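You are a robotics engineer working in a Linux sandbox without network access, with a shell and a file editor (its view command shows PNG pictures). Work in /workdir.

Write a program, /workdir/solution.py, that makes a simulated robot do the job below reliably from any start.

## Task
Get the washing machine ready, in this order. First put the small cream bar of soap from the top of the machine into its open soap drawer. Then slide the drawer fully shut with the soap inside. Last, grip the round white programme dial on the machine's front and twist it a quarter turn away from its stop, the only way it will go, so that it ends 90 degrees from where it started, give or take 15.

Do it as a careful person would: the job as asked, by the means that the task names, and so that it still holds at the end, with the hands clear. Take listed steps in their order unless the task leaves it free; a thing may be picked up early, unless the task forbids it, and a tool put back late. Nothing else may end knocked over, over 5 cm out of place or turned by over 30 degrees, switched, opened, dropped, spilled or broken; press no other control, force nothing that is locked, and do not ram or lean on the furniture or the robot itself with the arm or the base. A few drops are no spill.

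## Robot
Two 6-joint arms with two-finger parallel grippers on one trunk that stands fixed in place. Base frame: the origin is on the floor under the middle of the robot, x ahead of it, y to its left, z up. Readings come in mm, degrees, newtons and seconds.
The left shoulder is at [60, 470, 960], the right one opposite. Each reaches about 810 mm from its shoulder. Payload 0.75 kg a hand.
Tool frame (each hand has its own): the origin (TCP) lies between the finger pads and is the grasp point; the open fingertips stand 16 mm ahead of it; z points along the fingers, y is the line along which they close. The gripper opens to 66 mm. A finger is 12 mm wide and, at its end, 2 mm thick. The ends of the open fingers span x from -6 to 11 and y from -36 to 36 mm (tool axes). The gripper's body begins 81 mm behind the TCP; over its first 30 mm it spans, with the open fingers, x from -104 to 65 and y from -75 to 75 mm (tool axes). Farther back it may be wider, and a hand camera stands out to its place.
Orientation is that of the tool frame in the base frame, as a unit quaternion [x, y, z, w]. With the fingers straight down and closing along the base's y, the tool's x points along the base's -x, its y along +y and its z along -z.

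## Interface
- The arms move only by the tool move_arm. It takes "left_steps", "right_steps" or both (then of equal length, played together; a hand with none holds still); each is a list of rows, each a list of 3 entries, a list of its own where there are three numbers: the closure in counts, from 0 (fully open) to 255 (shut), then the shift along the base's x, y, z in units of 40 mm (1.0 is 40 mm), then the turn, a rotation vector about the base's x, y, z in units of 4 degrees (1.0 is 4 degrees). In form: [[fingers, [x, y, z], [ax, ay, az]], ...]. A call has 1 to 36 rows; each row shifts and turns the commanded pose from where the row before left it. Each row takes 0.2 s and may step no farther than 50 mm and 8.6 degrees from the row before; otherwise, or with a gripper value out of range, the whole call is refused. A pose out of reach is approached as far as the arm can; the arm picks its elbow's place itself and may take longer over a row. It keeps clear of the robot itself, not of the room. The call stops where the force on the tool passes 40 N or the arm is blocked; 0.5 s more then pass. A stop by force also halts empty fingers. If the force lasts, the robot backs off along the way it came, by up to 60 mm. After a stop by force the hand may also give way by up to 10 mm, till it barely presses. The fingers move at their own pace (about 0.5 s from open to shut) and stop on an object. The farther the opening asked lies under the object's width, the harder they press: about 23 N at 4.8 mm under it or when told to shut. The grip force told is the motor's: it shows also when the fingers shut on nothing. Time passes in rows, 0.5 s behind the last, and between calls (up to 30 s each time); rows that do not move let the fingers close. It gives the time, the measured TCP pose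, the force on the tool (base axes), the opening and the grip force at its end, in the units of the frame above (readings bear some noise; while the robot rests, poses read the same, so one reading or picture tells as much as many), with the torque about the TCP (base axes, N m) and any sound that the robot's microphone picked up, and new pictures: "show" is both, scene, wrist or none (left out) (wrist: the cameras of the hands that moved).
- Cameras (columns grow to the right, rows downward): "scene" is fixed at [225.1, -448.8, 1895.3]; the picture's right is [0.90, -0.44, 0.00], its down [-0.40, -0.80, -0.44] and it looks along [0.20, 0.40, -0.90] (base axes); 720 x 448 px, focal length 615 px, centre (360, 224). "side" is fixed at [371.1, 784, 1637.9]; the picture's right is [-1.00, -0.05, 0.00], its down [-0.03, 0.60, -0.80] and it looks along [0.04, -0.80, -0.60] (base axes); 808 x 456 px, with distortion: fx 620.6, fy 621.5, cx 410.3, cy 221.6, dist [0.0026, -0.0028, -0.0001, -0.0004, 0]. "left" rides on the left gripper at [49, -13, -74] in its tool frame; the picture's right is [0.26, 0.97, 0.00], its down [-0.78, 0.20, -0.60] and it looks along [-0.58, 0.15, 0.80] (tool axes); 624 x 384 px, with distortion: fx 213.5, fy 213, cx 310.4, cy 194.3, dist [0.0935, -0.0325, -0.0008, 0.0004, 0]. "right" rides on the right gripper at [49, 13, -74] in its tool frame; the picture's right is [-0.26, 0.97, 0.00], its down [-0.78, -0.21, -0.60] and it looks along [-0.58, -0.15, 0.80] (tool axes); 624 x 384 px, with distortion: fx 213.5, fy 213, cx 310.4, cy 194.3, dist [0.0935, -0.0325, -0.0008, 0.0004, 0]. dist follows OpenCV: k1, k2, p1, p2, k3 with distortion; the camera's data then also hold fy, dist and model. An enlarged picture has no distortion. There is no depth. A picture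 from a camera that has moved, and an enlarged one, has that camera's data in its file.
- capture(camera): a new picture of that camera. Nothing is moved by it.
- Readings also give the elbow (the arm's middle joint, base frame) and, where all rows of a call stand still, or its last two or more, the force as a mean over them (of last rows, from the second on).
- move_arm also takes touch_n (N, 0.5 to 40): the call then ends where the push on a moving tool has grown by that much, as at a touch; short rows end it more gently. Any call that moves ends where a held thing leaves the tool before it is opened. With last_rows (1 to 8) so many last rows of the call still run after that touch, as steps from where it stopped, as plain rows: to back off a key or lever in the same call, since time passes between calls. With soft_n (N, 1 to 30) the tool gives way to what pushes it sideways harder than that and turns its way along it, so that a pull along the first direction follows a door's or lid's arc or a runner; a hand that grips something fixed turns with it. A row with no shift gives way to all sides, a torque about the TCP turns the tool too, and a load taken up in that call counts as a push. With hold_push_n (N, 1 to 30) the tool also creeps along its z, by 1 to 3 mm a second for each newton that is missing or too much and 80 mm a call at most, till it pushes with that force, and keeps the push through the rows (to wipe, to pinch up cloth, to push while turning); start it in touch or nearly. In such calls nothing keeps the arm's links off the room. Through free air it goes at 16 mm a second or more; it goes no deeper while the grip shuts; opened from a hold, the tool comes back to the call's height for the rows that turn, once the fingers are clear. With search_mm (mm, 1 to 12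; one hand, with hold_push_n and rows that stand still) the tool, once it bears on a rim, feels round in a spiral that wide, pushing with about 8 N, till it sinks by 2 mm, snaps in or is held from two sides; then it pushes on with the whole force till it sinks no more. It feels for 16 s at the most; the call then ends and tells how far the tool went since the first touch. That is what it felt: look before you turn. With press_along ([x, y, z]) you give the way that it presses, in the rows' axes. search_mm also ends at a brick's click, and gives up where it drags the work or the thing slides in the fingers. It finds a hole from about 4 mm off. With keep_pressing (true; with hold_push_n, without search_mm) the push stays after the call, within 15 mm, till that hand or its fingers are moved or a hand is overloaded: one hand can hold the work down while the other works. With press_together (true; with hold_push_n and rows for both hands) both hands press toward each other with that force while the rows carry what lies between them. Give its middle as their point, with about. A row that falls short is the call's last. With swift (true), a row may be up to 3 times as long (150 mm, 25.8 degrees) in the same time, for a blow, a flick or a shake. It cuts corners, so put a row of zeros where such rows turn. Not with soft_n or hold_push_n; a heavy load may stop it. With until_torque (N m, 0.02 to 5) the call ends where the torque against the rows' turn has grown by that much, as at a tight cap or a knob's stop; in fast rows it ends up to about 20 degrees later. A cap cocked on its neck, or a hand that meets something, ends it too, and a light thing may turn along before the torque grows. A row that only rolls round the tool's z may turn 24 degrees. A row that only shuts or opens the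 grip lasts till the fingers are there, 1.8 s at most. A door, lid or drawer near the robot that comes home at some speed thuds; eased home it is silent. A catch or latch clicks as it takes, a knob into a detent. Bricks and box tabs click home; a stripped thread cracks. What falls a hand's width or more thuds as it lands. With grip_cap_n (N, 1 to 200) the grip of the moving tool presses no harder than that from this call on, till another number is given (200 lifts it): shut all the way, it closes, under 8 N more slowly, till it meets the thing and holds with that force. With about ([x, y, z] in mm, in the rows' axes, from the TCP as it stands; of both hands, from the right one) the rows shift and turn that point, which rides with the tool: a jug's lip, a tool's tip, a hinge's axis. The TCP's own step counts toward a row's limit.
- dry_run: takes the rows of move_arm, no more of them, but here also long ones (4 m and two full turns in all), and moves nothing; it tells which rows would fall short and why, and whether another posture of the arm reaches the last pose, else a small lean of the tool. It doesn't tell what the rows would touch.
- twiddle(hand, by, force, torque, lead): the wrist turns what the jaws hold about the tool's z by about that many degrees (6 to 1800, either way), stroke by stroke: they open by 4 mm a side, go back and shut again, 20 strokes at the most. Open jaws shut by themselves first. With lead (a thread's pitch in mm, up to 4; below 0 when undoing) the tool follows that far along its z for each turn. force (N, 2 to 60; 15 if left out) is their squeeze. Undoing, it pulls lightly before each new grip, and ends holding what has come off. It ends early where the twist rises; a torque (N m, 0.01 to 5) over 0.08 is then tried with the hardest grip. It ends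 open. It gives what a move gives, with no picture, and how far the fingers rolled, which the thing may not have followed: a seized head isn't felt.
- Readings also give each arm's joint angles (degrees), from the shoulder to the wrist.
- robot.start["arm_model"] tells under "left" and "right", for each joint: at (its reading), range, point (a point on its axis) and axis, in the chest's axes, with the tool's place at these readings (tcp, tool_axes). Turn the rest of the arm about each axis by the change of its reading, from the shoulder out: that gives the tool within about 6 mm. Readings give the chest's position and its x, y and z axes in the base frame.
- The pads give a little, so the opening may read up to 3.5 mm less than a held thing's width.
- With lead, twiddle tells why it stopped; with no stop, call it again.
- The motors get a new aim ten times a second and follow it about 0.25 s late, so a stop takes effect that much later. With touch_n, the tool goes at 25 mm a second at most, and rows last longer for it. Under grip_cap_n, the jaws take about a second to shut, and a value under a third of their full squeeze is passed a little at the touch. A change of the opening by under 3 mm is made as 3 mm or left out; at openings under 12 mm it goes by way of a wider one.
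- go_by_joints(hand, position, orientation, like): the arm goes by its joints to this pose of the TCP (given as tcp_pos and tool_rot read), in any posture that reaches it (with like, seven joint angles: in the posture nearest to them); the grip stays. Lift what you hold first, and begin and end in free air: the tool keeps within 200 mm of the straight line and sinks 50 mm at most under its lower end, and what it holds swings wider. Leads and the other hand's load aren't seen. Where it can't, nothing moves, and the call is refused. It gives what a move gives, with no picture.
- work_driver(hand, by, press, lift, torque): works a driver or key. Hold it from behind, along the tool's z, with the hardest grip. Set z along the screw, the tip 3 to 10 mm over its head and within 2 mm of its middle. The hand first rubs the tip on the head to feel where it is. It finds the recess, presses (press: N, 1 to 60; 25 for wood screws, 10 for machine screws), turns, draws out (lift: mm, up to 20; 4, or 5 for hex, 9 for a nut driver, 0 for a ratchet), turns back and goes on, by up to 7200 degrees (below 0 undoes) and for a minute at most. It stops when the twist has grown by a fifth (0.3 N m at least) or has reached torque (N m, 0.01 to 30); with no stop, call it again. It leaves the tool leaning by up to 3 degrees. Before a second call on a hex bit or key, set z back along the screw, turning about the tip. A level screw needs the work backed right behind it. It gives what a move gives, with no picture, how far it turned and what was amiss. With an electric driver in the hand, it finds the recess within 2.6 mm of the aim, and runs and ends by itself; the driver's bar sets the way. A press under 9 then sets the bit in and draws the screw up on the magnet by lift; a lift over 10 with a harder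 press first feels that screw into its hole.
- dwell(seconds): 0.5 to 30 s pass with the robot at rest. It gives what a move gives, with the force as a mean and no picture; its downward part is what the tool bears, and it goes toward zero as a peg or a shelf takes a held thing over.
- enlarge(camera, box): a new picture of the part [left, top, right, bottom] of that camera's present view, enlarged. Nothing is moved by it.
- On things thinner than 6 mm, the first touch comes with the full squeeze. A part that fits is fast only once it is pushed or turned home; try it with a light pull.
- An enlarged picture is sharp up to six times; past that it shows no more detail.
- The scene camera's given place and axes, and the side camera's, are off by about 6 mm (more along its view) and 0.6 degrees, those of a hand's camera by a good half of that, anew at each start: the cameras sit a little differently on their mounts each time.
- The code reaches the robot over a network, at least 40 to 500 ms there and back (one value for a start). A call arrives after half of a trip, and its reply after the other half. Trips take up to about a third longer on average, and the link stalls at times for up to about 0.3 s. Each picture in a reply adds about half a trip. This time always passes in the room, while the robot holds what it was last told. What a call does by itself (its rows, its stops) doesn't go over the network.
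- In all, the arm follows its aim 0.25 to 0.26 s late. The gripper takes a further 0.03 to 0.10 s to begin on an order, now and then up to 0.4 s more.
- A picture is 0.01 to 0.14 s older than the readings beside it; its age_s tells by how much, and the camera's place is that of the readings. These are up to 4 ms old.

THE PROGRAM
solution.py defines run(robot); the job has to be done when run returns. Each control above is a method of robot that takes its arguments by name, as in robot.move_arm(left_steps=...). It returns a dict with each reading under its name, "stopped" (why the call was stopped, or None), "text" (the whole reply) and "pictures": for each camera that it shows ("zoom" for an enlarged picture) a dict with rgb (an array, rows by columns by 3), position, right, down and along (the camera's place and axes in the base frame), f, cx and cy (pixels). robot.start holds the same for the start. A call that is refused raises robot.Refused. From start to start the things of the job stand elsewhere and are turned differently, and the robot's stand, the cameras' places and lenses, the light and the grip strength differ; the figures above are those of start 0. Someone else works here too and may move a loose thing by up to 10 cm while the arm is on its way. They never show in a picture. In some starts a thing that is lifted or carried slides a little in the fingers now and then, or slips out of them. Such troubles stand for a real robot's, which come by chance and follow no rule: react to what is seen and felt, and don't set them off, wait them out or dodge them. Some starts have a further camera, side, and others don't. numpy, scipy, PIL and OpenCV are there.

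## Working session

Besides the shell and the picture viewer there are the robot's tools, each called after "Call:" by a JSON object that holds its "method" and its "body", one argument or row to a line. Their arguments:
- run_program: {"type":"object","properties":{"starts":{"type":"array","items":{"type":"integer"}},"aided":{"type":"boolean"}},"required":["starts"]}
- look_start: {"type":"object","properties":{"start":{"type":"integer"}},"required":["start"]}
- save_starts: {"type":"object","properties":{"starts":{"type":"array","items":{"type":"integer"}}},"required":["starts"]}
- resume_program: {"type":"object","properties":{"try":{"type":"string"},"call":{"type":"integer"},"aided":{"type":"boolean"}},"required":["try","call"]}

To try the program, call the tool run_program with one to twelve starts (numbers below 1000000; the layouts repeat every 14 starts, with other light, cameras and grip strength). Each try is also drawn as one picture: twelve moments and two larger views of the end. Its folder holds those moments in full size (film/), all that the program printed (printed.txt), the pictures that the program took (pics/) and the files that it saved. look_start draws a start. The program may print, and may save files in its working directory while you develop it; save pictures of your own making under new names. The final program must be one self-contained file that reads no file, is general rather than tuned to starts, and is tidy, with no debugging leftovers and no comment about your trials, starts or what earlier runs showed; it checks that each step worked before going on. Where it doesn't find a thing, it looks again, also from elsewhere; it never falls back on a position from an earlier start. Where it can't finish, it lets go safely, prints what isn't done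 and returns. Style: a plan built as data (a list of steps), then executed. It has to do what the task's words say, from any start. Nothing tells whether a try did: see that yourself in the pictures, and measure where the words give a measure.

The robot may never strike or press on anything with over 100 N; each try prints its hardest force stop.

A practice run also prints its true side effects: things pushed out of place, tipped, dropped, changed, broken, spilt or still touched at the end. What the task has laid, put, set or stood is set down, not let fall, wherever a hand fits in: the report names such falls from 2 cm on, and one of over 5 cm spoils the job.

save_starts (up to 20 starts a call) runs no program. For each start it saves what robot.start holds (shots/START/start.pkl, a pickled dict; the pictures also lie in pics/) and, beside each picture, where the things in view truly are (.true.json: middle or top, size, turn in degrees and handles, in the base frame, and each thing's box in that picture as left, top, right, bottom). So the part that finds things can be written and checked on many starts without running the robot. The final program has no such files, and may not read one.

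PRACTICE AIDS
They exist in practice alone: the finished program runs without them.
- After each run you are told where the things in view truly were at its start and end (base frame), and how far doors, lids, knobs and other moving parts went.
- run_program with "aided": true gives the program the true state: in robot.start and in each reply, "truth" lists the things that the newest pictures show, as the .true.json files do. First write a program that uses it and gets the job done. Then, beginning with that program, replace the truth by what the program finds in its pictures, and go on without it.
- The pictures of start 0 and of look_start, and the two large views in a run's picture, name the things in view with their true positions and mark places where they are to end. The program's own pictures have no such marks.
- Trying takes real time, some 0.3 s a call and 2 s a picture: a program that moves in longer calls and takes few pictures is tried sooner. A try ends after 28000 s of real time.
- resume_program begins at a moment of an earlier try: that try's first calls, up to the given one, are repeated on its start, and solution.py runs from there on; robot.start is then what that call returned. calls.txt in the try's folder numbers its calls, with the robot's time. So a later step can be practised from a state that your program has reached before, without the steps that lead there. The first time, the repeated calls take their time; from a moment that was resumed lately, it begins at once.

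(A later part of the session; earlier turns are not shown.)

View /workdir/pics/m0.png

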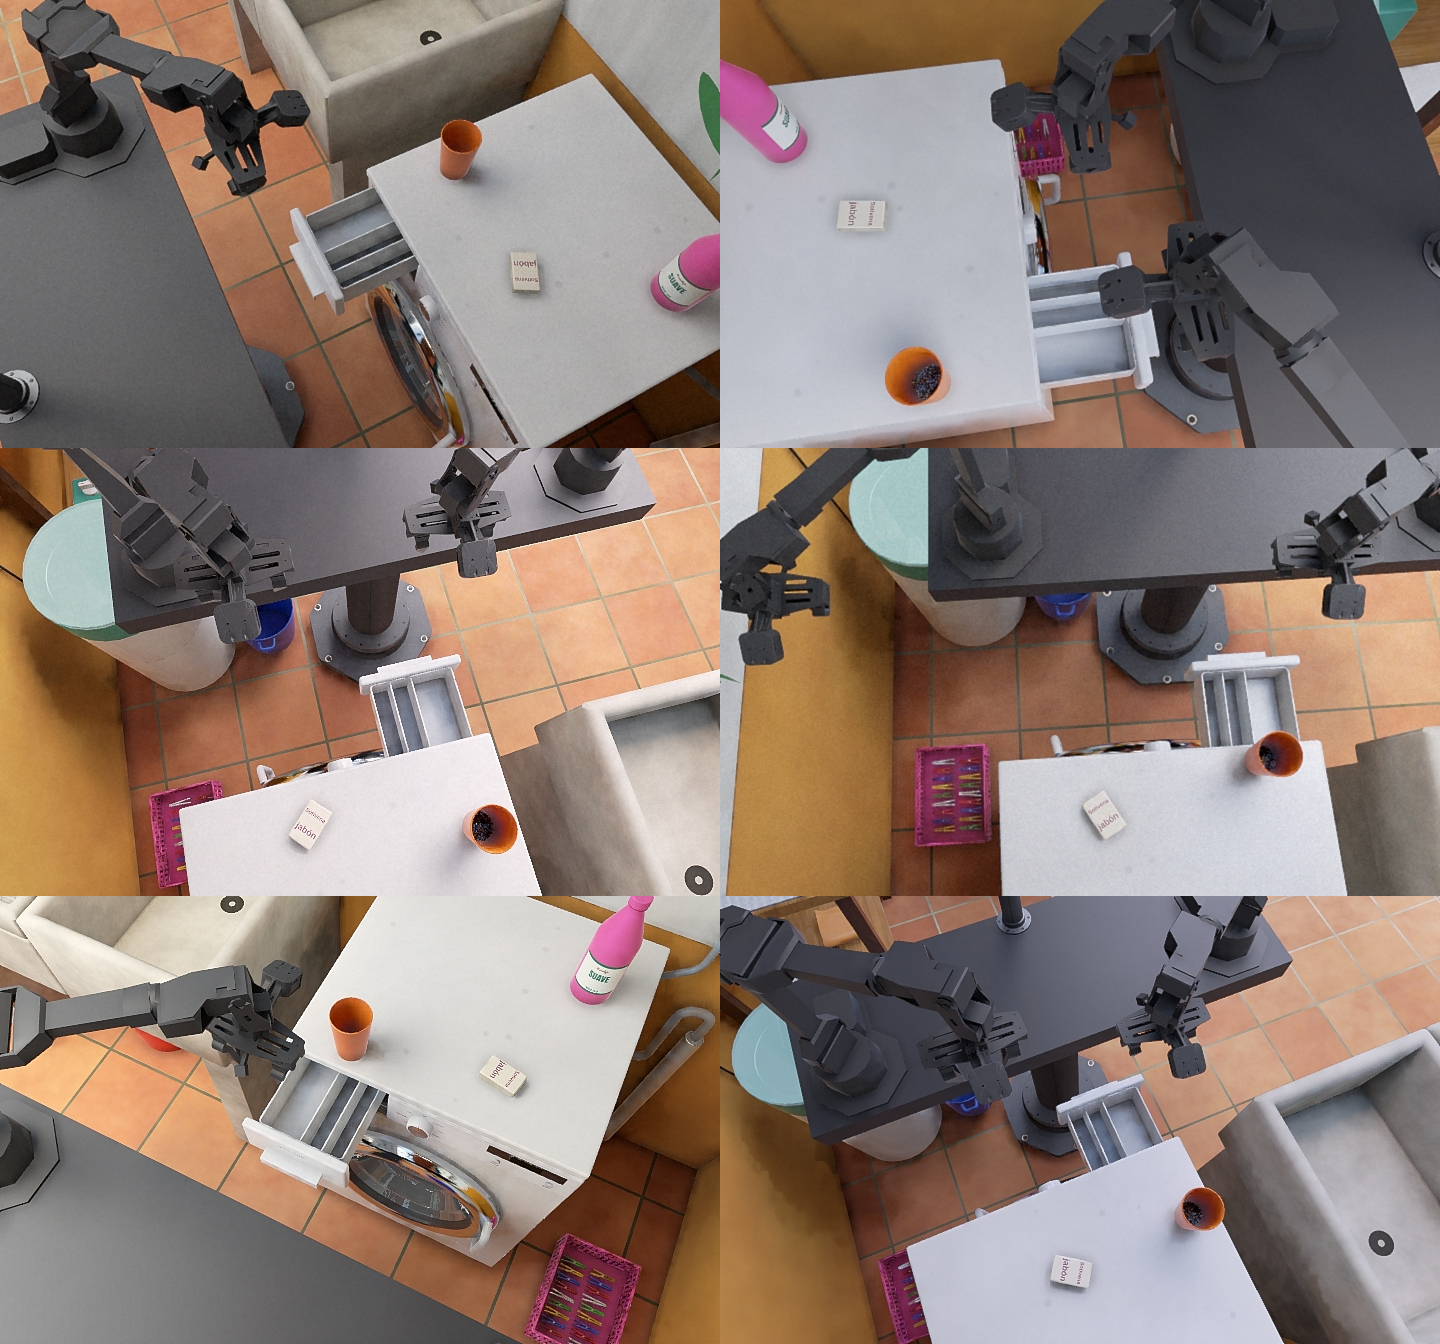

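View /workdir/pics/m6.png

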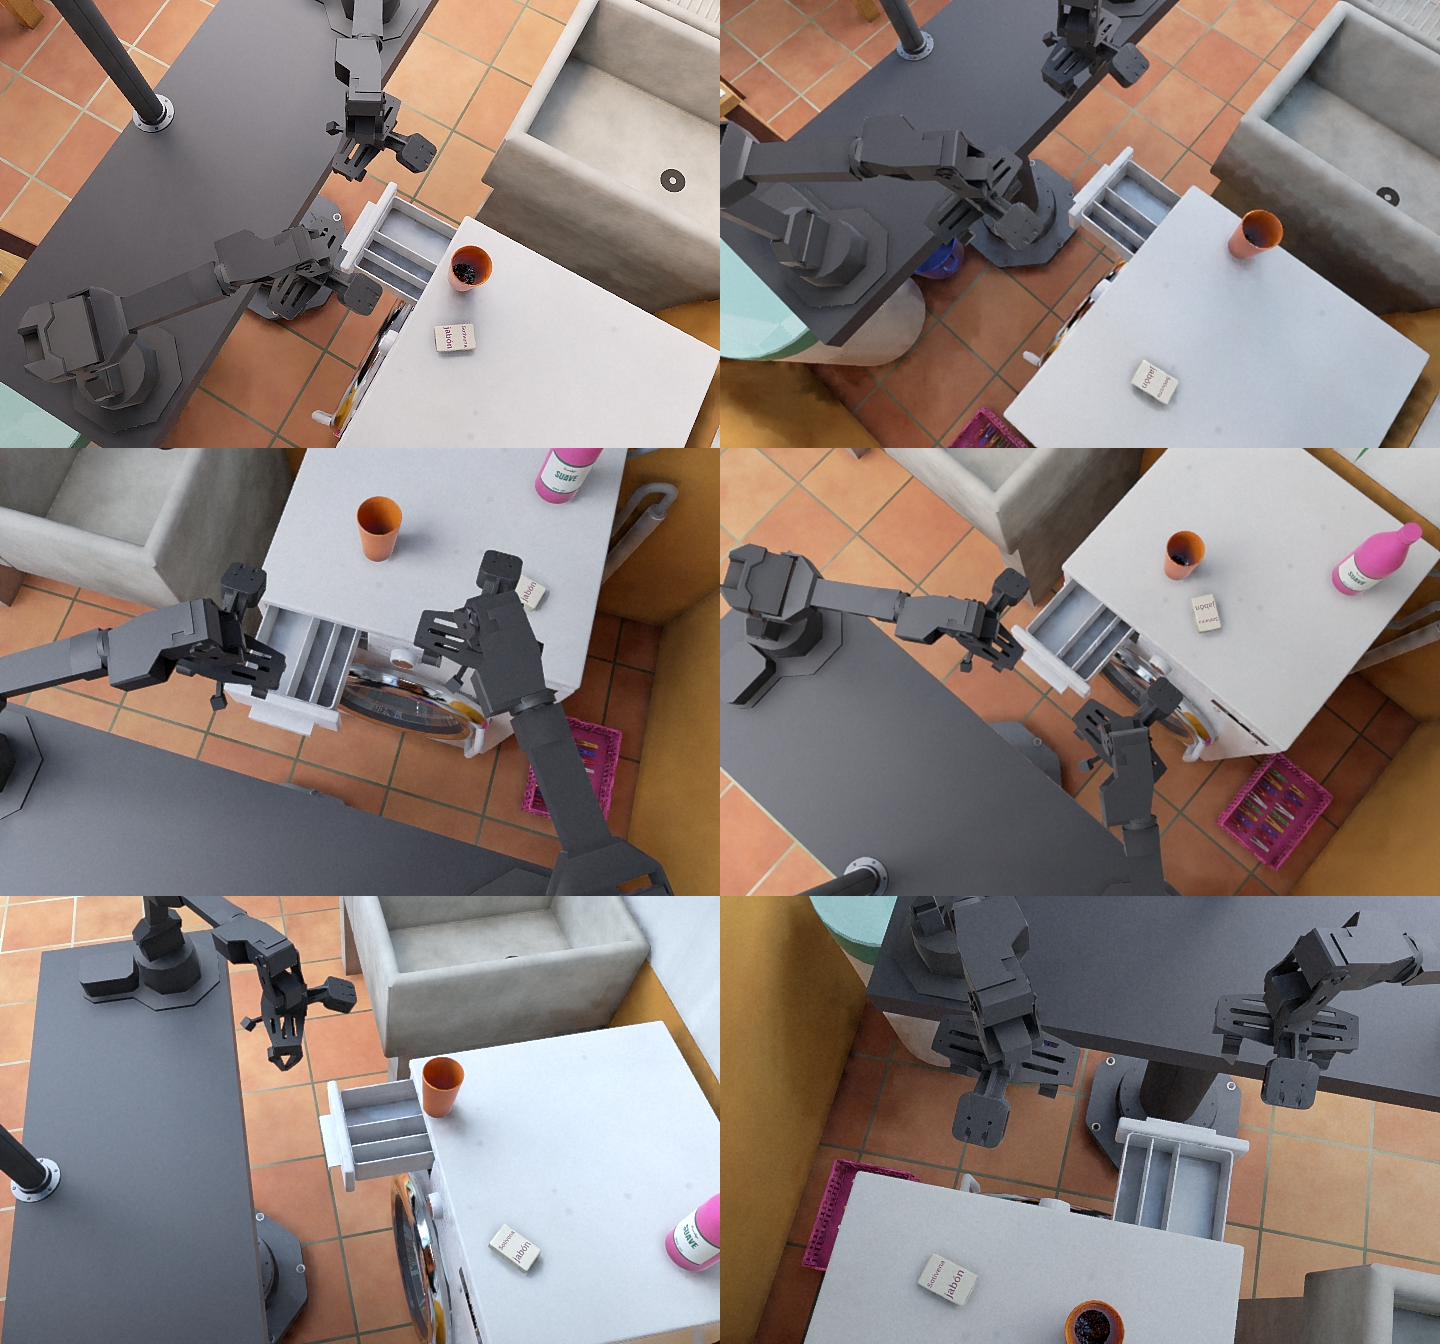

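View /workdir/pics/m12.png

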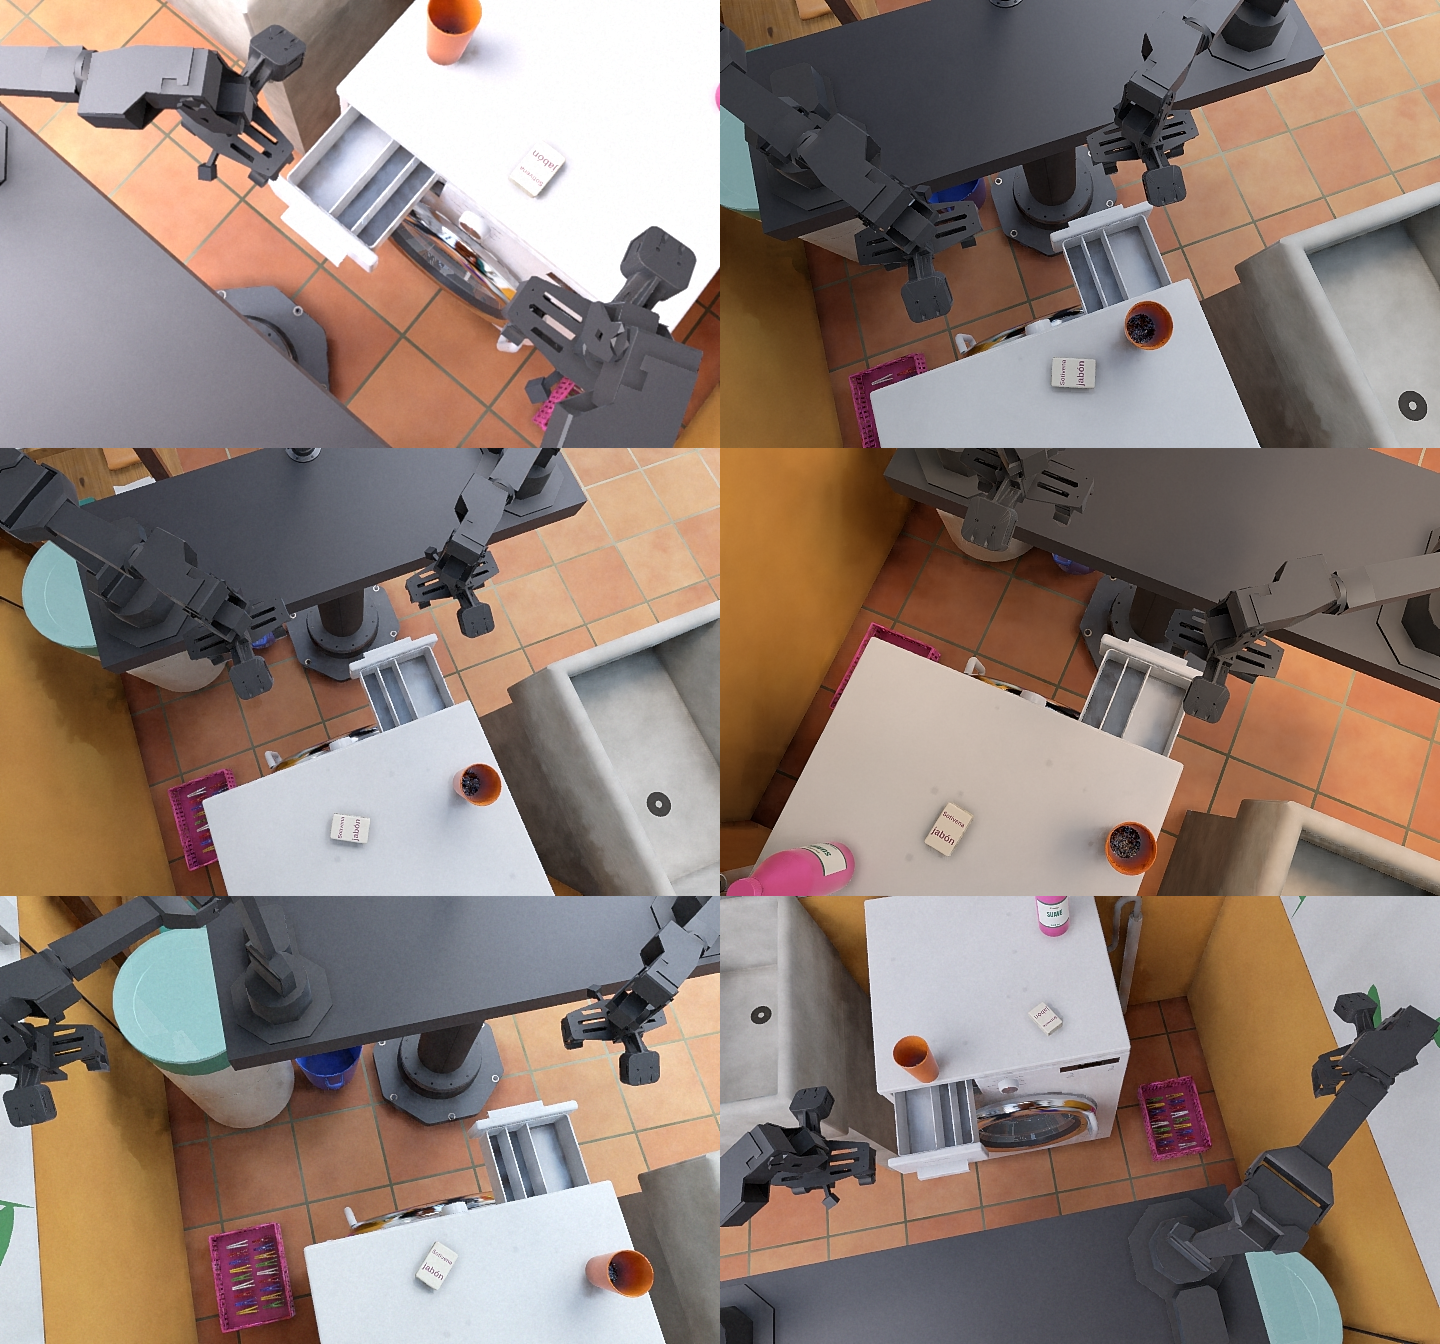

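```bash
cd /workdir; python3 -c "
import json,pickle
import numpy as np
for i in range(20):
    s=pickle.load(open(f'shots/{i}/start.pkl','rb'))
    T={}
    for c in s['pictures']:
        for t in json.load(open(f'shots/{i}/pics/000_{c}.true.json'))['things']: T[t['name']]=t
    print(i, list(s['pictures']), s['left_tcp_pos'], s['right_tcp_pos'], s['chest position'], s['pictures']['scene']['position'], s['pictures']['scene']['f'])
    for n,t in T.items(): print('    ',n,{k:v for k,v in t.items() if k not in('name','box','moves','tilt')})
"
```

```text
0 ['scene', 'right', 'left', 'side'] [281.0, 70.7, 1091.9] [287.4, -756.0, 1077.2] [-0.1, 0.2, 959.9] [ 225.1 -448.8 1895.3] 615.4
     guest soap {'centre': [683.0, -202.0, 860.0], 'size': [48.0, 75.0, 20.0], 'yaw': 152.0, 'foot_top_z': [850.0, 870.0]}
     washing machine soap drawer {'centre': [437.0, 16.0, 770.0], 'handles': [[332.0, 20.0, 751.0]], 'axis': [-1.0, 0.0, 0.0], 'now': 170.0, 'shut_open': [0.0, 200.0]}
     washing machine program dial {'centre': [516.0, -165.0, 776.0], 'handles': [[514.0, -165.0, 776.0]], 'axis': [1.0, 0.0, 0.0], 'pivot': [526.0, -165.0, 776.0], 'now': 0.0, 'shut_open': [0.0, 315.0]}
     washing powder cup {'centre': [685.0, 52.0, 905.0], 'size': [76.0, 72.0, 110.0], 'yaw': -90.0, 'foot_top_z': [850.0, 960.0]}
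1 ['scene', 'right', 'left', 'side'] [283.4, 62.5, 1045.8] [372.6, -189.9, 1021.5] [0.0, 0.0, 960.1] [ 445.9  200.4 1782.4] 607.1
     guest soap {'centre': [726.0, -195.0, 860.0], 'size': [48.0, 75.0, 20.0], 'yaw': 82.0, 'foot_top_z': [850.0, 870.0]}
     washing machine soap drawer {'centre': [387.0, 15.0, 770.0], 'handles': [[282.0, 20.0, 751.0]], 'axis': [-1.0, 0.0, 0.0], 'now': 170.0, 'shut_open': [0.0, 200.0]}
     washing machine program dial {'centre': [466.0, -165.0, 776.0], 'handles': [[464.0, -165.0, 776.0]], 'axis': [1.0, 0.0, 0.0], 'pivot': [476.0, -165.0, 776.0], 'now': 0.0, 'shut_open': [0.0, 315.0]}
     washing machine power button {'centre': [474.0, -320.0, 760.0], 'handles': [[472.0, -320.0, 760.0]], 'axis': [1.0, 0.0, 0.0], 'now': -0.0, 'shut_open': [0.0, 2.0]}
     washing machine start button {'centre': [474.0, -425.0, 760.0], 'handles': [[472.0, -425.0, 760.0]], 'axis': [1.0, 0.0, 0.0], 'now': -0.0, 'shut_open': [0.0, 2.0]}
     washing powder cup {'centre': [635.0, 81.0, 905.0], 'size': [76.0, 72.0, 110.0], 'yaw': -90.0, 'foot_top_z': [850.0, 960.0]}
2 ['scene', 'right', 'left', 'side'] [287.5, 37.1, 1060.6] [316.8, -273.6, 1107.1] [0.2, -0.1, 960.1] [ 651.4 -182.  1737.5] 469.6
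     guest soap {'centre': [661.0, -287.0, 860.0], 'size': [48.0, 75.0, 20.0], 'yaw': 44.0, 'foot_top_z': [850.0, 870.0]}
     washing machine soap drawer {'centre': [487.0, -35.0, 770.0], 'handles': [[382.0, -30.0, 751.0]], 'axis': [-1.0, 0.0, 0.0], 'now': 170.0, 'shut_open': [0.0, 200.0]}
     washing machine program dial {'centre': [566.0, -215.0, 776.0], 'handles': [[564.0, -215.0, 776.0]], 'axis': [1.0, 0.0, 0.0], 'pivot': [576.0, -215.0, 776.0], 'now': 0.0, 'shut_open': [0.0, 315.0]}
     washing machine power button {'centre': [574.0, -370.0, 760.0], 'handles': [[572.0, -370.0, 760.0]], 'axis': [1.0, 0.0, 0.0], 'now': -0.0, 'shut_open': [0.0, 2.0]}
3 ['scene', 'right', 'left', 'side'] [285.5, 51.9, 1059.2] [277.2, -760.7, 1010.8] [-0.1, 0.0, 960.1] [ 624.6 -319.5 1875.5] 554.9
     guest soap {'centre': [636.0, -283.0, 860.0], 'size': [48.0, 75.0, 20.0], 'yaw': 120.0, 'foot_top_z': [850.0, 870.0]}
     washing machine soap drawer {'centre': [437.0, 16.0, 770.0], 'handles': [[332.0, 20.0, 751.0]], 'axis': [-1.0, 0.0, 0.0], 'now': 170.0, 'shut_open': [0.0, 200.0]}
     washing machine program dial {'centre': [516.0, -165.0, 776.0], 'handles': [[514.0, -165.0, 776.0]], 'axis': [1.0, 0.0, 0.0], 'pivot': [526.0, -165.0, 776.0], 'now': 0.0, 'shut_open': [0.0, 315.0]}
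     washing powder cup {'centre': [557.0, 10.0, 905.0], 'size': [76.0, 72.0, 110.0], 'yaw': -90.0, 'foot_top_z': [850.0, 960.0]}
4 ['scene', 'right', 'left', 'side'] [345.7, 77.4, 1019.5] [270.5, -761.2, 1095.9] [0.1, -0.1, 960.2] [ 3.0000e-01 -2.5440e+02  1.8455e+03] 615.4
     guest soap {'centre': [590.0, -266.0, 860.0], 'size': [48.0, 75.0, 20.0], 'yaw': 169.0, 'foot_top_z': [850.0, 870.0]}
     washing machine soap drawer {'centre': [387.0, 16.0, 770.0], 'handles': [[282.0, 20.0, 751.0]], 'axis': [-1.0, 0.0, 0.0], 'now': 170.0, 'shut_open': [0.0, 200.0]}
     washing machine program dial {'centre': [466.0, -165.0, 776.0], 'handles': [[464.0, -165.0, 776.0]], 'axis': [1.0, 0.0, 0.0], 'pivot': [476.0, -165.0, 776.0], 'now': 0.0, 'shut_open': [0.0, 315.0]}
     washing powder cup {'centre': [525.0, 10.0, 905.0], 'size': [76.0, 72.0, 110.0], 'yaw': -90.0, 'foot_top_z': [850.0, 960.0]}
5 ['scene', 'right', 'left', 'side'] [339.3, 103.2, 1020.9] [298.6, -190.4, 1099.3] [-0.1, -0.1, 960.0] [ 639.8 -162.  1734. ] 429.0
     guest soap {'centre': [644.0, -184.0, 860.0], 'size': [48.0, 75.0, 20.0], 'yaw': -34.0, 'foot_top_z': [850.0, 870.0]}
     washing machine soap drawer {'centre': [387.0, 15.0, 770.0], 'handles': [[282.0, 20.0, 751.0]], 'axis': [-1.0, 0.0, 0.0], 'now': 170.0, 'shut_open': [0.0, 200.0]}
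     washing machine program dial {'centre': [466.0, -165.0, 776.0], 'handles': [[464.0, -165.0, 776.0]], 'axis': [1.0, 0.0, 0.0], 'pivot': [476.0, -165.0, 776.0], 'now': 0.0, 'shut_open': [0.0, 315.0]}
     washing powder cup {'centre': [635.0, 72.0, 905.0], 'size': [76.0, 72.0, 110.0], 'yaw': -90.0, 'foot_top_z': [850.0, 960.0]}
     washing machine power button {'centre': [474.0, -320.0, 760.0], 'handles': [[472.0, -320.0, 760.0]], 'axis': [1.0, 0.0, 0.0], 'now': -0.0, 'shut_open': [0.0, 2.0]}
     washing machine start button {'centre': [474.0, -425.0, 760.0], 'handles': [[472.0, -425.0, 760.0]], 'axis': [1.0, 0.0, 0.0], 'now': -0.0, 'shut_open': [0.0, 2.0]}
6 ['scene', 'right', 'left', 'side'] [282.8, 64.9, 1070.9] [310.4, -171.6, 1103.9] [0.0, 0.0, 960.1] [ 467.4 -292.6 2047.3] 615.4
     guest soap {'centre': [571.0, -103.0, 860.0], 'size': [48.0, 75.0, 20.0], 'yaw': -56.0, 'foot_top_z': [850.0, 870.0]}
     washing machine soap drawer {'centre': [387.0, 16.0, 770.0], 'handles': [[282.0, 20.0, 751.0]], 'axis': [-1.0, 0.0, 0.0], 'now': 170.0, 'shut_open': [0.0, 200.0]}
     washing machine program dial {'centre': [466.0, -165.0, 776.0], 'handles': [[464.0, -165.0, 776.0]], 'axis': [1.0, 0.0, 0.0], 'pivot': [476.0, -165.0, 776.0], 'now': 0.0, 'shut_open': [0.0, 315.0]}
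     washing powder cup {'centre': [529.0, 10.0, 905.0], 'size': [76.0, 72.0, 110.0], 'yaw': -90.0, 'foot_top_z': [850.0, 960.0]}
     washing machine power button {'centre': [474.0, -320.0, 760.0], 'handles': [[472.0, -320.0, 760.0]], 'axis': [1.0, 0.0, 0.0], 'now': -0.0, 'shut_open': [0.0, 2.0]}
7 ['scene', 'right', 'left', 'side'] [287.5, 42.0, 1082.4] [339.9, -243.9, 1092.3] [0.0, 0.1, 959.9] [ 602.4 -333.1 1746. ] 453.1
     guest soap {'centre': [705.0, -247.0, 860.0], 'size': [48.0, 75.0, 20.0], 'yaw': -81.0, 'foot_top_z': [850.0, 870.0]}
     washing machine soap drawer {'centre': [437.0, 15.0, 770.0], 'handles': [[332.0, 20.0, 751.0]], 'axis': [-1.0, 0.0, 0.0], 'now': 170.0, 'shut_open': [0.0, 200.0]}
     washing machine program dial {'centre': [516.0, -165.0, 776.0], 'handles': [[514.0, -165.0, 776.0]], 'axis': [1.0, 0.0, 0.0], 'pivot': [526.0, -165.0, 776.0], 'now': 0.0, 'shut_open': [0.0, 315.0]}
     washing machine power button {'centre': [524.0, -320.0, 760.0], 'handles': [[522.0, -320.0, 760.0]], 'axis': [1.0, 0.0, 0.0], 'now': -0.0, 'shut_open': [0.0, 2.0]}
     washing machine start button {'centre': [524.0, -425.0, 760.0], 'handles': [[522.0, -425.0, 760.0]], 'axis': [1.0, 0.0, 0.0], 'now': -0.0, 'shut_open': [0.0, 2.0]}
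     washing powder cup {'centre': [685.0, 78.0, 905.0], 'size': [76.0, 72.0, 110.0], 'yaw': -90.0, 'foot_top_z': [850.0, 960.0]}
8 ['scene', 'right', 'left', 'side'] [286.9, 40.9, 1051.7] [390.5, -256.3, 1056.4] [-0.1, 0.0, 959.9] [ 136.3 -176.8 1791.5] 571.3
     guest soap {'centre': [623.0, -332.0, 860.0], 'size': [48.0, 75.0, 20.0], 'yaw': -16.0, 'foot_top_z': [850.0, 870.0]}
     washing machine soap drawer {'centre': [387.0, 16.0, 770.0], 'handles': [[282.0, 20.0, 751.0]], 'axis': [-1.0, 0.0, 0.0], 'now': 170.0, 'shut_open': [0.0, 200.0]}
     washing machine program dial {'centre': [466.0, -165.0, 776.0], 'handles': [[464.0, -165.0, 776.0]], 'axis': [1.0, 0.0, 0.0], 'pivot': [476.0, -165.0, 776.0], 'now': 0.0, 'shut_open': [0.0, 315.0]}
     washing machine power button {'centre': [474.0, -320.0, 760.0], 'handles': [[472.0, -320.0, 760.0]], 'axis': [1.0, 0.0, 0.0], 'now': -0.0, 'shut_open': [0.0, 2.0]}
     washing powder cup {'centre': [635.0, -63.0, 905.0], 'size': [76.0, 72.0, 110.0], 'yaw': -90.0, 'foot_top_z': [850.0, 960.0]}
     washing machine start button {'centre': [474.0, -425.0, 760.0], 'handles': [[472.0, -425.0, 760.0]], 'axis': [1.0, 0.0, 0.0], 'now': -0.0, 'shut_open': [0.0, 2.0]}
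9 ['scene', 'right', 'left', 'side'] [279.9, 77.1, 1055.3] [292.8, -199.8, 1118.8] [0.1, 0.1, 959.9] [ 227.  -192.6 2094.6] 615.4
     guest soap {'centre': [643.0, -168.0, 860.0], 'size': [48.0, 75.0, 20.0], 'yaw': 143.0, 'foot_top_z': [850.0, 870.0]}
     washing machine soap drawer {'centre': [437.0, 15.0, 770.0], 'handles': [[332.0, 20.0, 751.0]], 'axis': [-1.0, 0.0, 0.0], 'now': 170.0, 'shut_open': [0.0, 200.0]}
     washing machine program dial {'centre': [516.0, -165.0, 776.0], 'handles': [[514.0, -165.0, 776.0]], 'axis': [1.0, 0.0, 0.0], 'pivot': [526.0, -165.0, 776.0], 'now': 0.0, 'shut_open': [0.0, 315.0]}
     washing machine power button {'centre': [524.0, -320.0, 760.0], 'handles': [[522.0, -320.0, 760.0]], 'axis': [1.0, 0.0, 0.0], 'now': -0.0, 'shut_open': [0.0, 2.0]}
10 ['scene', 'right', 'left', 'side'] [286.9, 44.0, 1050.4] [275.4, -762.6, 1031.0] [-0.0, -0.0, 960.2] [ 303.7 -585.1 1863.3] 615.4
     guest soap {'centre': [612.0, -296.0, 860.0], 'size': [48.0, 75.0, 20.0], 'yaw': 39.0, 'foot_top_z': [850.0, 870.0]}
     washing machine soap drawer {'centre': [437.0, 16.0, 770.0], 'handles': [[332.0, 20.0, 751.0]], 'axis': [-1.0, 0.0, 0.0], 'now': 170.0, 'shut_open': [0.0, 200.0]}
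     washing machine program dial {'centre': [516.0, -165.0, 776.0], 'handles': [[514.0, -165.0, 776.0]], 'axis': [1.0, 0.0, 0.0], 'pivot': [526.0, -165.0, 776.0], 'now': 0.0, 'shut_open': [0.0, 315.0]}
     washing powder cup {'centre': [556.0, 10.0, 905.0], 'size': [76.0, 72.0, 110.0], 'yaw': -90.0, 'foot_top_z': [850.0, 960.0]}
11 ['scene', 'right', 'left', 'side'] [288.7, 28.5, 1079.1] [370.6, -275.4, 1087.8] [0.0, 0.2, 960.0] [ 604.1 -142.8 1763.2] 603.9
     guest soap {'centre': [609.0, -338.0, 860.0], 'size': [48.0, 75.0, 20.0], 'yaw': 165.0, 'foot_top_z': [850.0, 870.0]}
     washing machine soap drawer {'centre': [387.0, -35.0, 770.0], 'handles': [[282.0, -30.0, 751.0]], 'axis': [-1.0, 0.0, 0.0], 'now': 170.0, 'shut_open': [0.0, 200.0]}
     washing machine program dial {'centre': [466.0, -215.0, 776.0], 'handles': [[464.0, -215.0, 776.0]], 'axis': [1.0, 0.0, 0.0], 'pivot': [476.0, -215.0, 776.0], 'now': 0.0, 'shut_open': [0.0, 315.0]}
     washing machine power button {'centre': [474.0, -370.0, 760.0], 'handles': [[472.0, -370.0, 760.0]], 'axis': [1.0, 0.0, 0.0], 'now': -0.0, 'shut_open': [0.0, 2.0]}
     washing powder cup {'centre': [635.0, -122.0, 905.0], 'size': [76.0, 72.0, 110.0], 'yaw': -90.0, 'foot_top_z': [850.0, 960.0]}
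     washing machine start button {'centre': [474.0, -475.0, 760.0], 'handles': [[472.0, -475.0, 760.0]], 'axis': [1.0, 0.0, 0.0], 'now': -0.0, 'shut_open': [0.0, 2.0]}
12 ['scene', 'right', 'left', 'side'] [349.1, 59.4, 1020.5] [385.5, -347.4, 1105.8] [0.1, -0.1, 960.2] [ 264.  -205.9 1732.2] 615.4
     guest soap {'centre': [619.0, -231.0, 860.0], 'size': [48.0, 75.0, 20.0], 'yaw': 90.0, 'foot_top_z': [850.0, 870.0]}
     washing machine soap drawer {'centre': [437.0, -34.0, 770.0], 'handles': [[332.0, -30.0, 751.0]], 'axis': [-1.0, 0.0, 0.0], 'now': 170.0, 'shut_open': [0.0, 200.0]}
     washing machine program dial {'centre': [516.0, -215.0, 776.0], 'handles': [[514.0, -215.0, 776.0]], 'axis': [1.0, 0.0, 0.0], 'pivot': [526.0, -215.0, 776.0], 'now': 0.0, 'shut_open': [0.0, 315.0]}
     washing powder cup {'centre': [685.0, -7.0, 905.0], 'size': [76.0, 72.0, 110.0], 'yaw': -90.0, 'foot_top_z': [850.0, 960.0]}
     washing machine power button {'centre': [524.0, -370.0, 760.0], 'handles': [[522.0, -370.0, 760.0]], 'axis': [1.0, 0.0, 0.0], 'now': -0.0, 'shut_open': [0.0, 2.0]}
     washing machine start button {'centre': [524.0, -475.0, 760.0], 'handles': [[522.0, -475.0, 760.0]], 'axis': [1.0, 0.0, 0.0], 'now': -0.0, 'shut_open': [0.0, 2.0]}
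13 ['scene', 'right', 'left', 'side'] [345.6, 77.4, 1020.3] [385.4, -247.8, 1049.4] [-0.1, 0.1, 960.0] [ 593.3 -106.9 1697.5] 463.4
     guest soap {'centre': [614.0, -126.0, 860.0], 'size': [48.0, 75.0, 20.0], 'yaw': 158.0, 'foot_top_z': [850.0, 870.0]}
     washing machine soap drawer {'centre': [437.0, 16.0, 770.0], 'handles': [[332.0, 20.0, 751.0]], 'axis': [-1.0, 0.0, 0.0], 'now': 170.0, 'shut_open': [0.0, 200.0]}
     washing machine program dial {'centre': [516.0, -165.0, 776.0], 'handles': [[514.0, -165.0, 776.0]], 'axis': [1.0, 0.0, 0.0], 'pivot': [526.0, -165.0, 776.0], 'now': 0.0, 'shut_open': [0.0, 315.0]}
     washing powder cup {'centre': [584.0, 10.0, 905.0], 'size': [76.0, 72.0, 110.0], 'yaw': -90.0, 'foot_top_z': [850.0, 960.0]}
     washing machine power button {'centre': [524.0, -320.0, 760.0], 'handles': [[522.0, -320.0, 760.0]], 'axis': [1.0, 0.0, 0.0], 'now': -0.0, 'shut_open': [0.0, 2.0]}
     washing machine start button {'centre': [524.0, -425.0, 760.0], 'handles': [[522.0, -425.0, 760.0]], 'axis': [1.0, 0.0, 0.0], 'now': -0.0, 'shut_open': [0.0, 2.0]}
14 ['scene', 'right', 'left', 'side'] [339.4, 101.7, 1019.9] [340.6, -243.7, 1089.1] [-0.0, 0.0, 960.0] [ 591.1 -152.6 1763.1] 431.3
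     guest soap {'centre': [683.0, -202.0, 860.0], 'size': [48.0, 75.0, 20.0], 'yaw': 152.0, 'foot_top_z': [850.0, 870.0]}
     washing machine soap drawer {'centre': [437.0, 16.0, 770.0], 'handles': [[332.0, 20.0, 751.0]], 'axis': [-1.0, 0.0, 0.0], 'now': 170.0, 'shut_open': [0.0, 200.0]}
     washing machine program dial {'centre': [516.0, -165.0, 776.0], 'handles': [[514.0, -165.0, 776.0]], 'axis': [1.0, 0.0, 0.0], 'pivot': [526.0, -165.0, 776.0], 'now': 0.0, 'shut_open': [0.0, 315.0]}
     washing powder cup {'centre': [685.0, 52.0, 905.0], 'size': [76.0, 72.0, 110.0], 'yaw': -90.0, 'foot_top_z': [850.0, 960.0]}
     washing machine power button {'centre': [524.0, -320.0, 760.0], 'handles': [[522.0, -320.0, 760.0]], 'axis': [1.0, 0.0, 0.0], 'now': -0.0, 'shut_open': [0.0, 2.0]}
15 ['scene', 'right', 'left', 'side'] [343.2, 87.6, 1019.8] [285.5, -210.2, 1150.0] [0.1, 0.0, 959.8] [ 589.7  -15.6 1801.9] 550.3
     guest soap {'centre': [726.0, -195.0, 860.0], 'size': [48.0, 75.0, 20.0], 'yaw': 82.0, 'foot_top_z': [850.0, 870.0]}
     washing machine soap drawer {'centre': [387.0, 16.0, 770.0], 'handles': [[282.0, 20.0, 751.0]], 'axis': [-1.0, 0.0, 0.0], 'now': 170.0, 'shut_open': [0.0, 200.0]}
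     washing machine program dial {'centre': [466.0, -165.0, 776.0], 'handles': [[464.0, -165.0, 776.0]], 'axis': [1.0, 0.0, 0.0], 'pivot': [476.0, -165.0, 776.0], 'now': 0.0, 'shut_open': [0.0, 315.0]}
     washing powder cup {'centre': [635.0, 81.0, 905.0], 'size': [76.0, 72.0, 110.0], 'yaw': -90.0, 'foot_top_z': [850.0, 960.0]}
     washing machine power button {'centre': [474.0, -320.0, 760.0], 'handles': [[472.0, -320.0, 760.0]], 'axis': [1.0, 0.0, 0.0], 'now': -0.0, 'shut_open': [0.0, 2.0]}
16 ['scene', 'right', 'left', 'side'] [352.5, 33.0, 1019.2] [257.9, -774.2, 1109.8] [0.0, 0.0, 960.2] [ 614.8 -413.7 1865.8] 531.8
     guest soap {'centre': [661.0, -287.0, 860.0], 'size': [48.0, 75.0, 20.0], 'yaw': 44.0, 'foot_top_z': [850.0, 870.0]}
     washing machine soap drawer {'centre': [487.0, -35.0, 770.0], 'handles': [[382.0, -30.0, 751.0]], 'axis': [-1.0, 0.0, 0.0], 'now': 170.0, 'shut_open': [0.0, 200.0]}
     washing machine program dial {'centre': [566.0, -215.0, 776.0], 'handles': [[564.0, -215.0, 776.0]], 'axis': [1.0, 0.0, 0.0], 'pivot': [576.0, -215.0, 776.0], 'now': 0.0, 'shut_open': [0.0, 315.0]}
     washing powder cup {'centre': [735.0, 5.0, 905.0], 'size': [76.0, 72.0, 110.0], 'yaw': -90.0, 'foot_top_z': [850.0, 960.0]}
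17 ['scene', 'right', 'left', 'side'] [277.1, 85.6, 1094.5] [278.3, -762.4, 1083.0] [-0.0, -0.1, 960.0] [  77.2 -266.1 1853.8] 464.9
     guest soap {'centre': [636.0, -283.0, 860.0], 'size': [48.0, 75.0, 20.0], 'yaw': 120.0, 'foot_top_z': [850.0, 870.0]}
     washing machine soap drawer {'centre': [437.0, 15.0, 770.0], 'handles': [[332.0, 20.0, 751.0]], 'axis': [-1.0, 0.0, 0.0], 'now': 170.0, 'shut_open': [0.0, 200.0]}
     washing machine program dial {'centre': [516.0, -165.0, 776.0], 'handles': [[514.0, -165.0, 776.0]], 'axis': [1.0, 0.0, 0.0], 'pivot': [526.0, -165.0, 776.0], 'now': 0.0, 'shut_open': [0.0, 315.0]}
     washing powder cup {'centre': [557.0, 10.0, 905.0], 'size': [76.0, 72.0, 110.0], 'yaw': -90.0, 'foot_top_z': [850.0, 960.0]}
18 ['scene', 'right', 'left', 'side'] [351.1, 48.7, 1018.7] [296.2, -194.4, 1135.2] [0.2, -0.1, 960.0] [ 430.6 -121.5 1778.3] 371.7
     guest soap {'centre': [590.0, -266.0, 860.0], 'size': [48.0, 75.0, 20.0], 'yaw': 169.0, 'foot_top_z': [850.0, 870.0]}
     washing machine soap drawer {'centre': [387.0, 15.0, 770.0], 'handles': [[282.0, 20.0, 751.0]], 'axis': [-1.0, 0.0, 0.0], 'now': 170.0, 'shut_open': [0.0, 200.0]}
     washing machine program dial {'centre': [466.0, -165.0, 776.0], 'handles': [[464.0, -165.0, 776.0]], 'axis': [1.0, 0.0, 0.0], 'pivot': [476.0, -165.0, 776.0], 'now': 0.0, 'shut_open': [0.0, 315.0]}
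     washing powder cup {'centre': [525.0, 10.0, 905.0], 'size': [76.0, 72.0, 110.0], 'yaw': -90.0, 'foot_top_z': [850.0, 960.0]}
     washing machine power button {'centre': [474.0, -320.0, 760.0], 'handles': [[472.0, -320.0, 760.0]], 'axis': [1.0, 0.0, 0.0], 'now': -0.0, 'shut_open': [0.0, 2.0]}
19 ['scene', 'right', 'left', 'side'] [340.3, 98.9, 1020.8] [284.5, -757.9, 1079.3] [0.1, 0.0, 960.2] [ 506.6 -330.5 1908.8] 592.1
     guest soap {'centre': [644.0, -184.0, 860.0], 'size': [48.0, 75.0, 20.0], 'yaw': -34.0, 'foot_top_z': [850.0, 870.0]}
     washing machine soap drawer {'centre': [387.0, 16.0, 770.0], 'handles': [[282.0, 20.0, 751.0]], 'axis': [-1.0, 0.0, 0.0], 'now': 170.0, 'shut_open': [0.0, 200.0]}
     washing machine program dial {'centre': [466.0, -165.0, 776.0], 'handles': [[464.0, -165.0, 776.0]], 'axis': [1.0, 0.0, 0.0], 'pivot': [476.0, -165.0, 776.0], 'now': 0.0, 'shut_open': [0.0, 315.0]}
     washing powder cup {'centre': [635.0, 72.0, 905.0], 'size': [76.0, 72.0, 110.0], 'yaw': -90.0, 'foot_top_z': [850.0, 960.0]}
```

```bash
cd /workdir; cat > solution.py <<'EOF'
import numpy as np, os
def proj(p, X):
    d=np.array(X)-p['position']
    return np.array([p['cx']+p['f']*(d@p['right'])/(d@p['along']), p['cy']+p['f']*(d@p['down'])/(d@p['along'])])
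def run(robot):
    s=robot.start
    print(os.getcwd(), os.listdir('.'))
    print([a for a in dir(robot) if not a.startswith('_')])
    T={t['name']:t for t in s['truth']} if isinstance(s['truth'],list) else s['truth']
    print(T)
    for cam in ('scene','side'):
        if cam not in s['pictures']: continue
        p=s['pictures'][cam]
        for name,w in (('washing machine soap drawer',110),('washing machine program dial',60),('guest soap',60)):
            if name not in T: continue
            u=proj(p,T[name]['centre'])
            box=[int(u[0]-w),int(u[1]-w*.75),int(u[0]+w),int(u[1]+w*.75)]
            try:
                r=robot.enlarge(camera=cam,box=box)
                z=r['pictures']['zoom']
                print(cam,name,box,z['rgb'].shape,{k:v for k,v in z.items() if k!='rgb'}, r['text'], list(r))
            except robot.Refused as e: print('refused',e)
    r=robot.move_arm(right_steps=[[0,[0,0,0],[0,0,0]]]); print(r['text'])
    for k in range(3):
        r=robot.move_arm(right_steps=[[0,[0,0,0],[0,0,0]]]); print(r['right_tcp_pos'],r['clock'])
    r=robot.move_arm(right_steps=[[0,[0,0,0.5],[0,0,0]]]*5); print(r['right_tcp_pos'],r['clock'])
    r=robot.move_arm(right_steps=[[0,[0,0,0],[0,0,0]]]*2); print(r['right_tcp_pos'],r['clock'])
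    r=robot.move_arm(right_steps=[[0,[0,0,-0.5],[0,0,0]]]*5); print(r['right_tcp_pos'],r['clock'])
    r=robot.move_arm(right_steps=[[0,[0,0,0],[0,0,0]]]*2); print(r['right_tcp_pos'],r['clock'])
    for k in range(8):
        r=robot.move_arm(right_steps=[[0,[0,0,0.05],[0,0,0]]]); print('up2',r['right_tcp_pos'],r['right_ft_force'])
    for k in range(8):
        r=robot.move_arm(right_steps=[[0,[0,0.05,0],[0,0,0]]]); print('y2',r['right_tcp_pos'],r['right_ft_force'])
    r=robot.dry_run(right_steps=[[0,[10,10,-5],[0,0,0]]]); print(r)
    r=robot.capture(camera='right'); print(r['text'], list(r))
EOF
```

```text
(no output)
```

Call:
{"method": "run_program", "body": {
  "starts": [4],
  "aided": true
}}

```text
start 4: the program ran to its end; ended at 21 s after 32 calls; force stops 0; side effects: none; picture: runs/002_start4/film.png
truly, at the start (base frame, mm): guest soap middle [590.0, -266.0, 860.0], turned 169.0 degrees; washing machine soap drawer middle [387.0, 16.0, 770.0], slid to 170.0 (shut 0.0, open 200.0); washing machine program dial middle [466.0, -165.0, 776.0], turned to 0.0 degrees (shut 0.0, open 315.0); washing powder cup middle [525.0, 10.0, 905.0], turned -90.0 degrees
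truly, at the end (base frame, mm): guest soap middle [590.0, -266.0, 860.0], turned 169.0 degrees; washing machine soap drawer middle [387.0, 16.0, 770.0], slid to 170.0 (shut 0.0, open 200.0); washing machine program dial middle [466.0, -165.0, 776.0], turned to 0.0 degrees (shut 0.0, open 315.0); washing powder cup middle [525.0, 10.0, 905.0], turned -90.0 degrees
truly, parts that move: washing machine soap drawer slides from 0 (shut) to 200 (open) mm: 170 at the start, 170 to 170 on the way, 170 at the end; washing machine program dial turns from 0 (shut) to 315 (open) degrees: 0 at the start, 0 to 0 on the way, 0 at the end
 66.0
right_grip_force: 0.1
right_joint angles: [-54.0, 1.1, 0.0, 81.9, -0.3, 98.0, -54.0]
right_elbow: [98.0, -523.0, 1259.1]
right joints allow a turn about the tool's z of: [230.0, -120.0]
chest position: [0.1, -0.1, 960.2]
chest axes: [[1.0, 0.0, 0.0], [0.0, 1.0, 0.0], [0.0, 0.0, 1.0]]
[270.2, -761.4, 1095.9] 2.2
[270.2, -761.4, 1095.8] 3.0
[270.2, -761.4, 1095.8] 3.8
[269.7, -759.8, 1196.5] 5.4
[269.9, -760.1, 1197.4] 6.3
[272.0, -763.9, 1090.9] 7.9
[271.8, -763.4, 1090.1] 8.9
up2 [271.8, -763.3, 1090.2] [4.1, -7.4, 0.1]
up2 [271.3, -762.8, 1090.6] [-0.1, -0.4, -7.9]
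up2 [271.3, -762.8, 1093.4] [-0.9, 1.2, -7.5]
up2 [271.5, -762.6, 1096.3] [-0.7, 0.5, -7.3]
up2 [271.1, -762.2, 1098.4] [-1.2, 2.0, -7.6]
up2 [271.1, -762.3, 1100.9] [-1.3, 1.9, -8.6]
up2 [271.1, -762.5, 1104.5] [-2.3, 4.8, -8.4]
up2 [271.3, -762.5, 1108.3] [-3.4, 6.2, -8.2]
y2 [271.3, -762.5, 1108.5] [3.2, -4.0, 0.6]
y2 [271.4, -762.1, 1108.1] [7.9, -12.5, 6.9]
y2 [271.9, -760.1, 1106.4] [9.1, -13.9, 6.1]
y2 [270.9, -757.4, 1106.5] [8.5, -13.8, 8.4]
y2 [271.3, -755.6, 1106.6] [9.1, -12.7, 8.3]
y2 [271.4, -753.6, 1106.1] [8.3, -13.5, 7.5]
y2 [271.1, -751.7, 1106.4] [8.4, -14.2, 8.6]
y2 [270.7, -749.8, 1106.0] [9.4, -13.9, 7.3]
{'stopped': None, 'text': 'right hand would fall short: row 1 (row 1: the arm is stretched; short by 55.0 mm and 0.0 degrees; no clear posture reaches the last pose from here; it does with the tool turned by [21.0, -21.0, 0.0] degrees about the base axes)', 'right hand would fall short': 'row 1 (row 1: the arm is stretched; short by 55.0 mm and 0.0 degrees; no clear posture reaches the last pose from here; it does with the tool turned by [21.0, -21.0, 0.0] degrees about the base axes)', 'truth': [{'name': 'guest soap', 'centre': [590.0, -266.0, 860.0], 'size': [48.0, 75.0, 20.0], 'yaw': 169.0, 'tilt': 0, 'foot_top_z': [850.0, 870.0]}, {'name': 'washing machine soap drawer', 'centre': [387.0, 16.0, 770.0], 'handles': [[282.0, 20.0, 751.0]], 'moves': 'slides', 'axis': [-1.0, 0.0, 0.0], 'now': 170.0, 'shut_open': [0.0, 200.0]}, {'name': 'washing machine program dial', 'centre': [466.0, -165.0, 776.0], 'handles': [[464.0, -165.0, 776.0]], 'moves': 'turns', 'axis': [1.0, 0.0, 0.0], 'pivot': [476.0, -165.0, 776.0], 'now': 0.0, 'shut_open': [0.0, 315.0]}, {'name': 'washing powder cup', 'centre': [525.0, 10.0, 905.0], 'size': [76.0, 72.0, 110.0], 'yaw': -90.0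, 'tilt': 0, 'foot_top_z': [850.0, 960.0]}], 'pictures': {}}
taken ['stopped', 'text', 'taken', 'truth', 'pictures']
```

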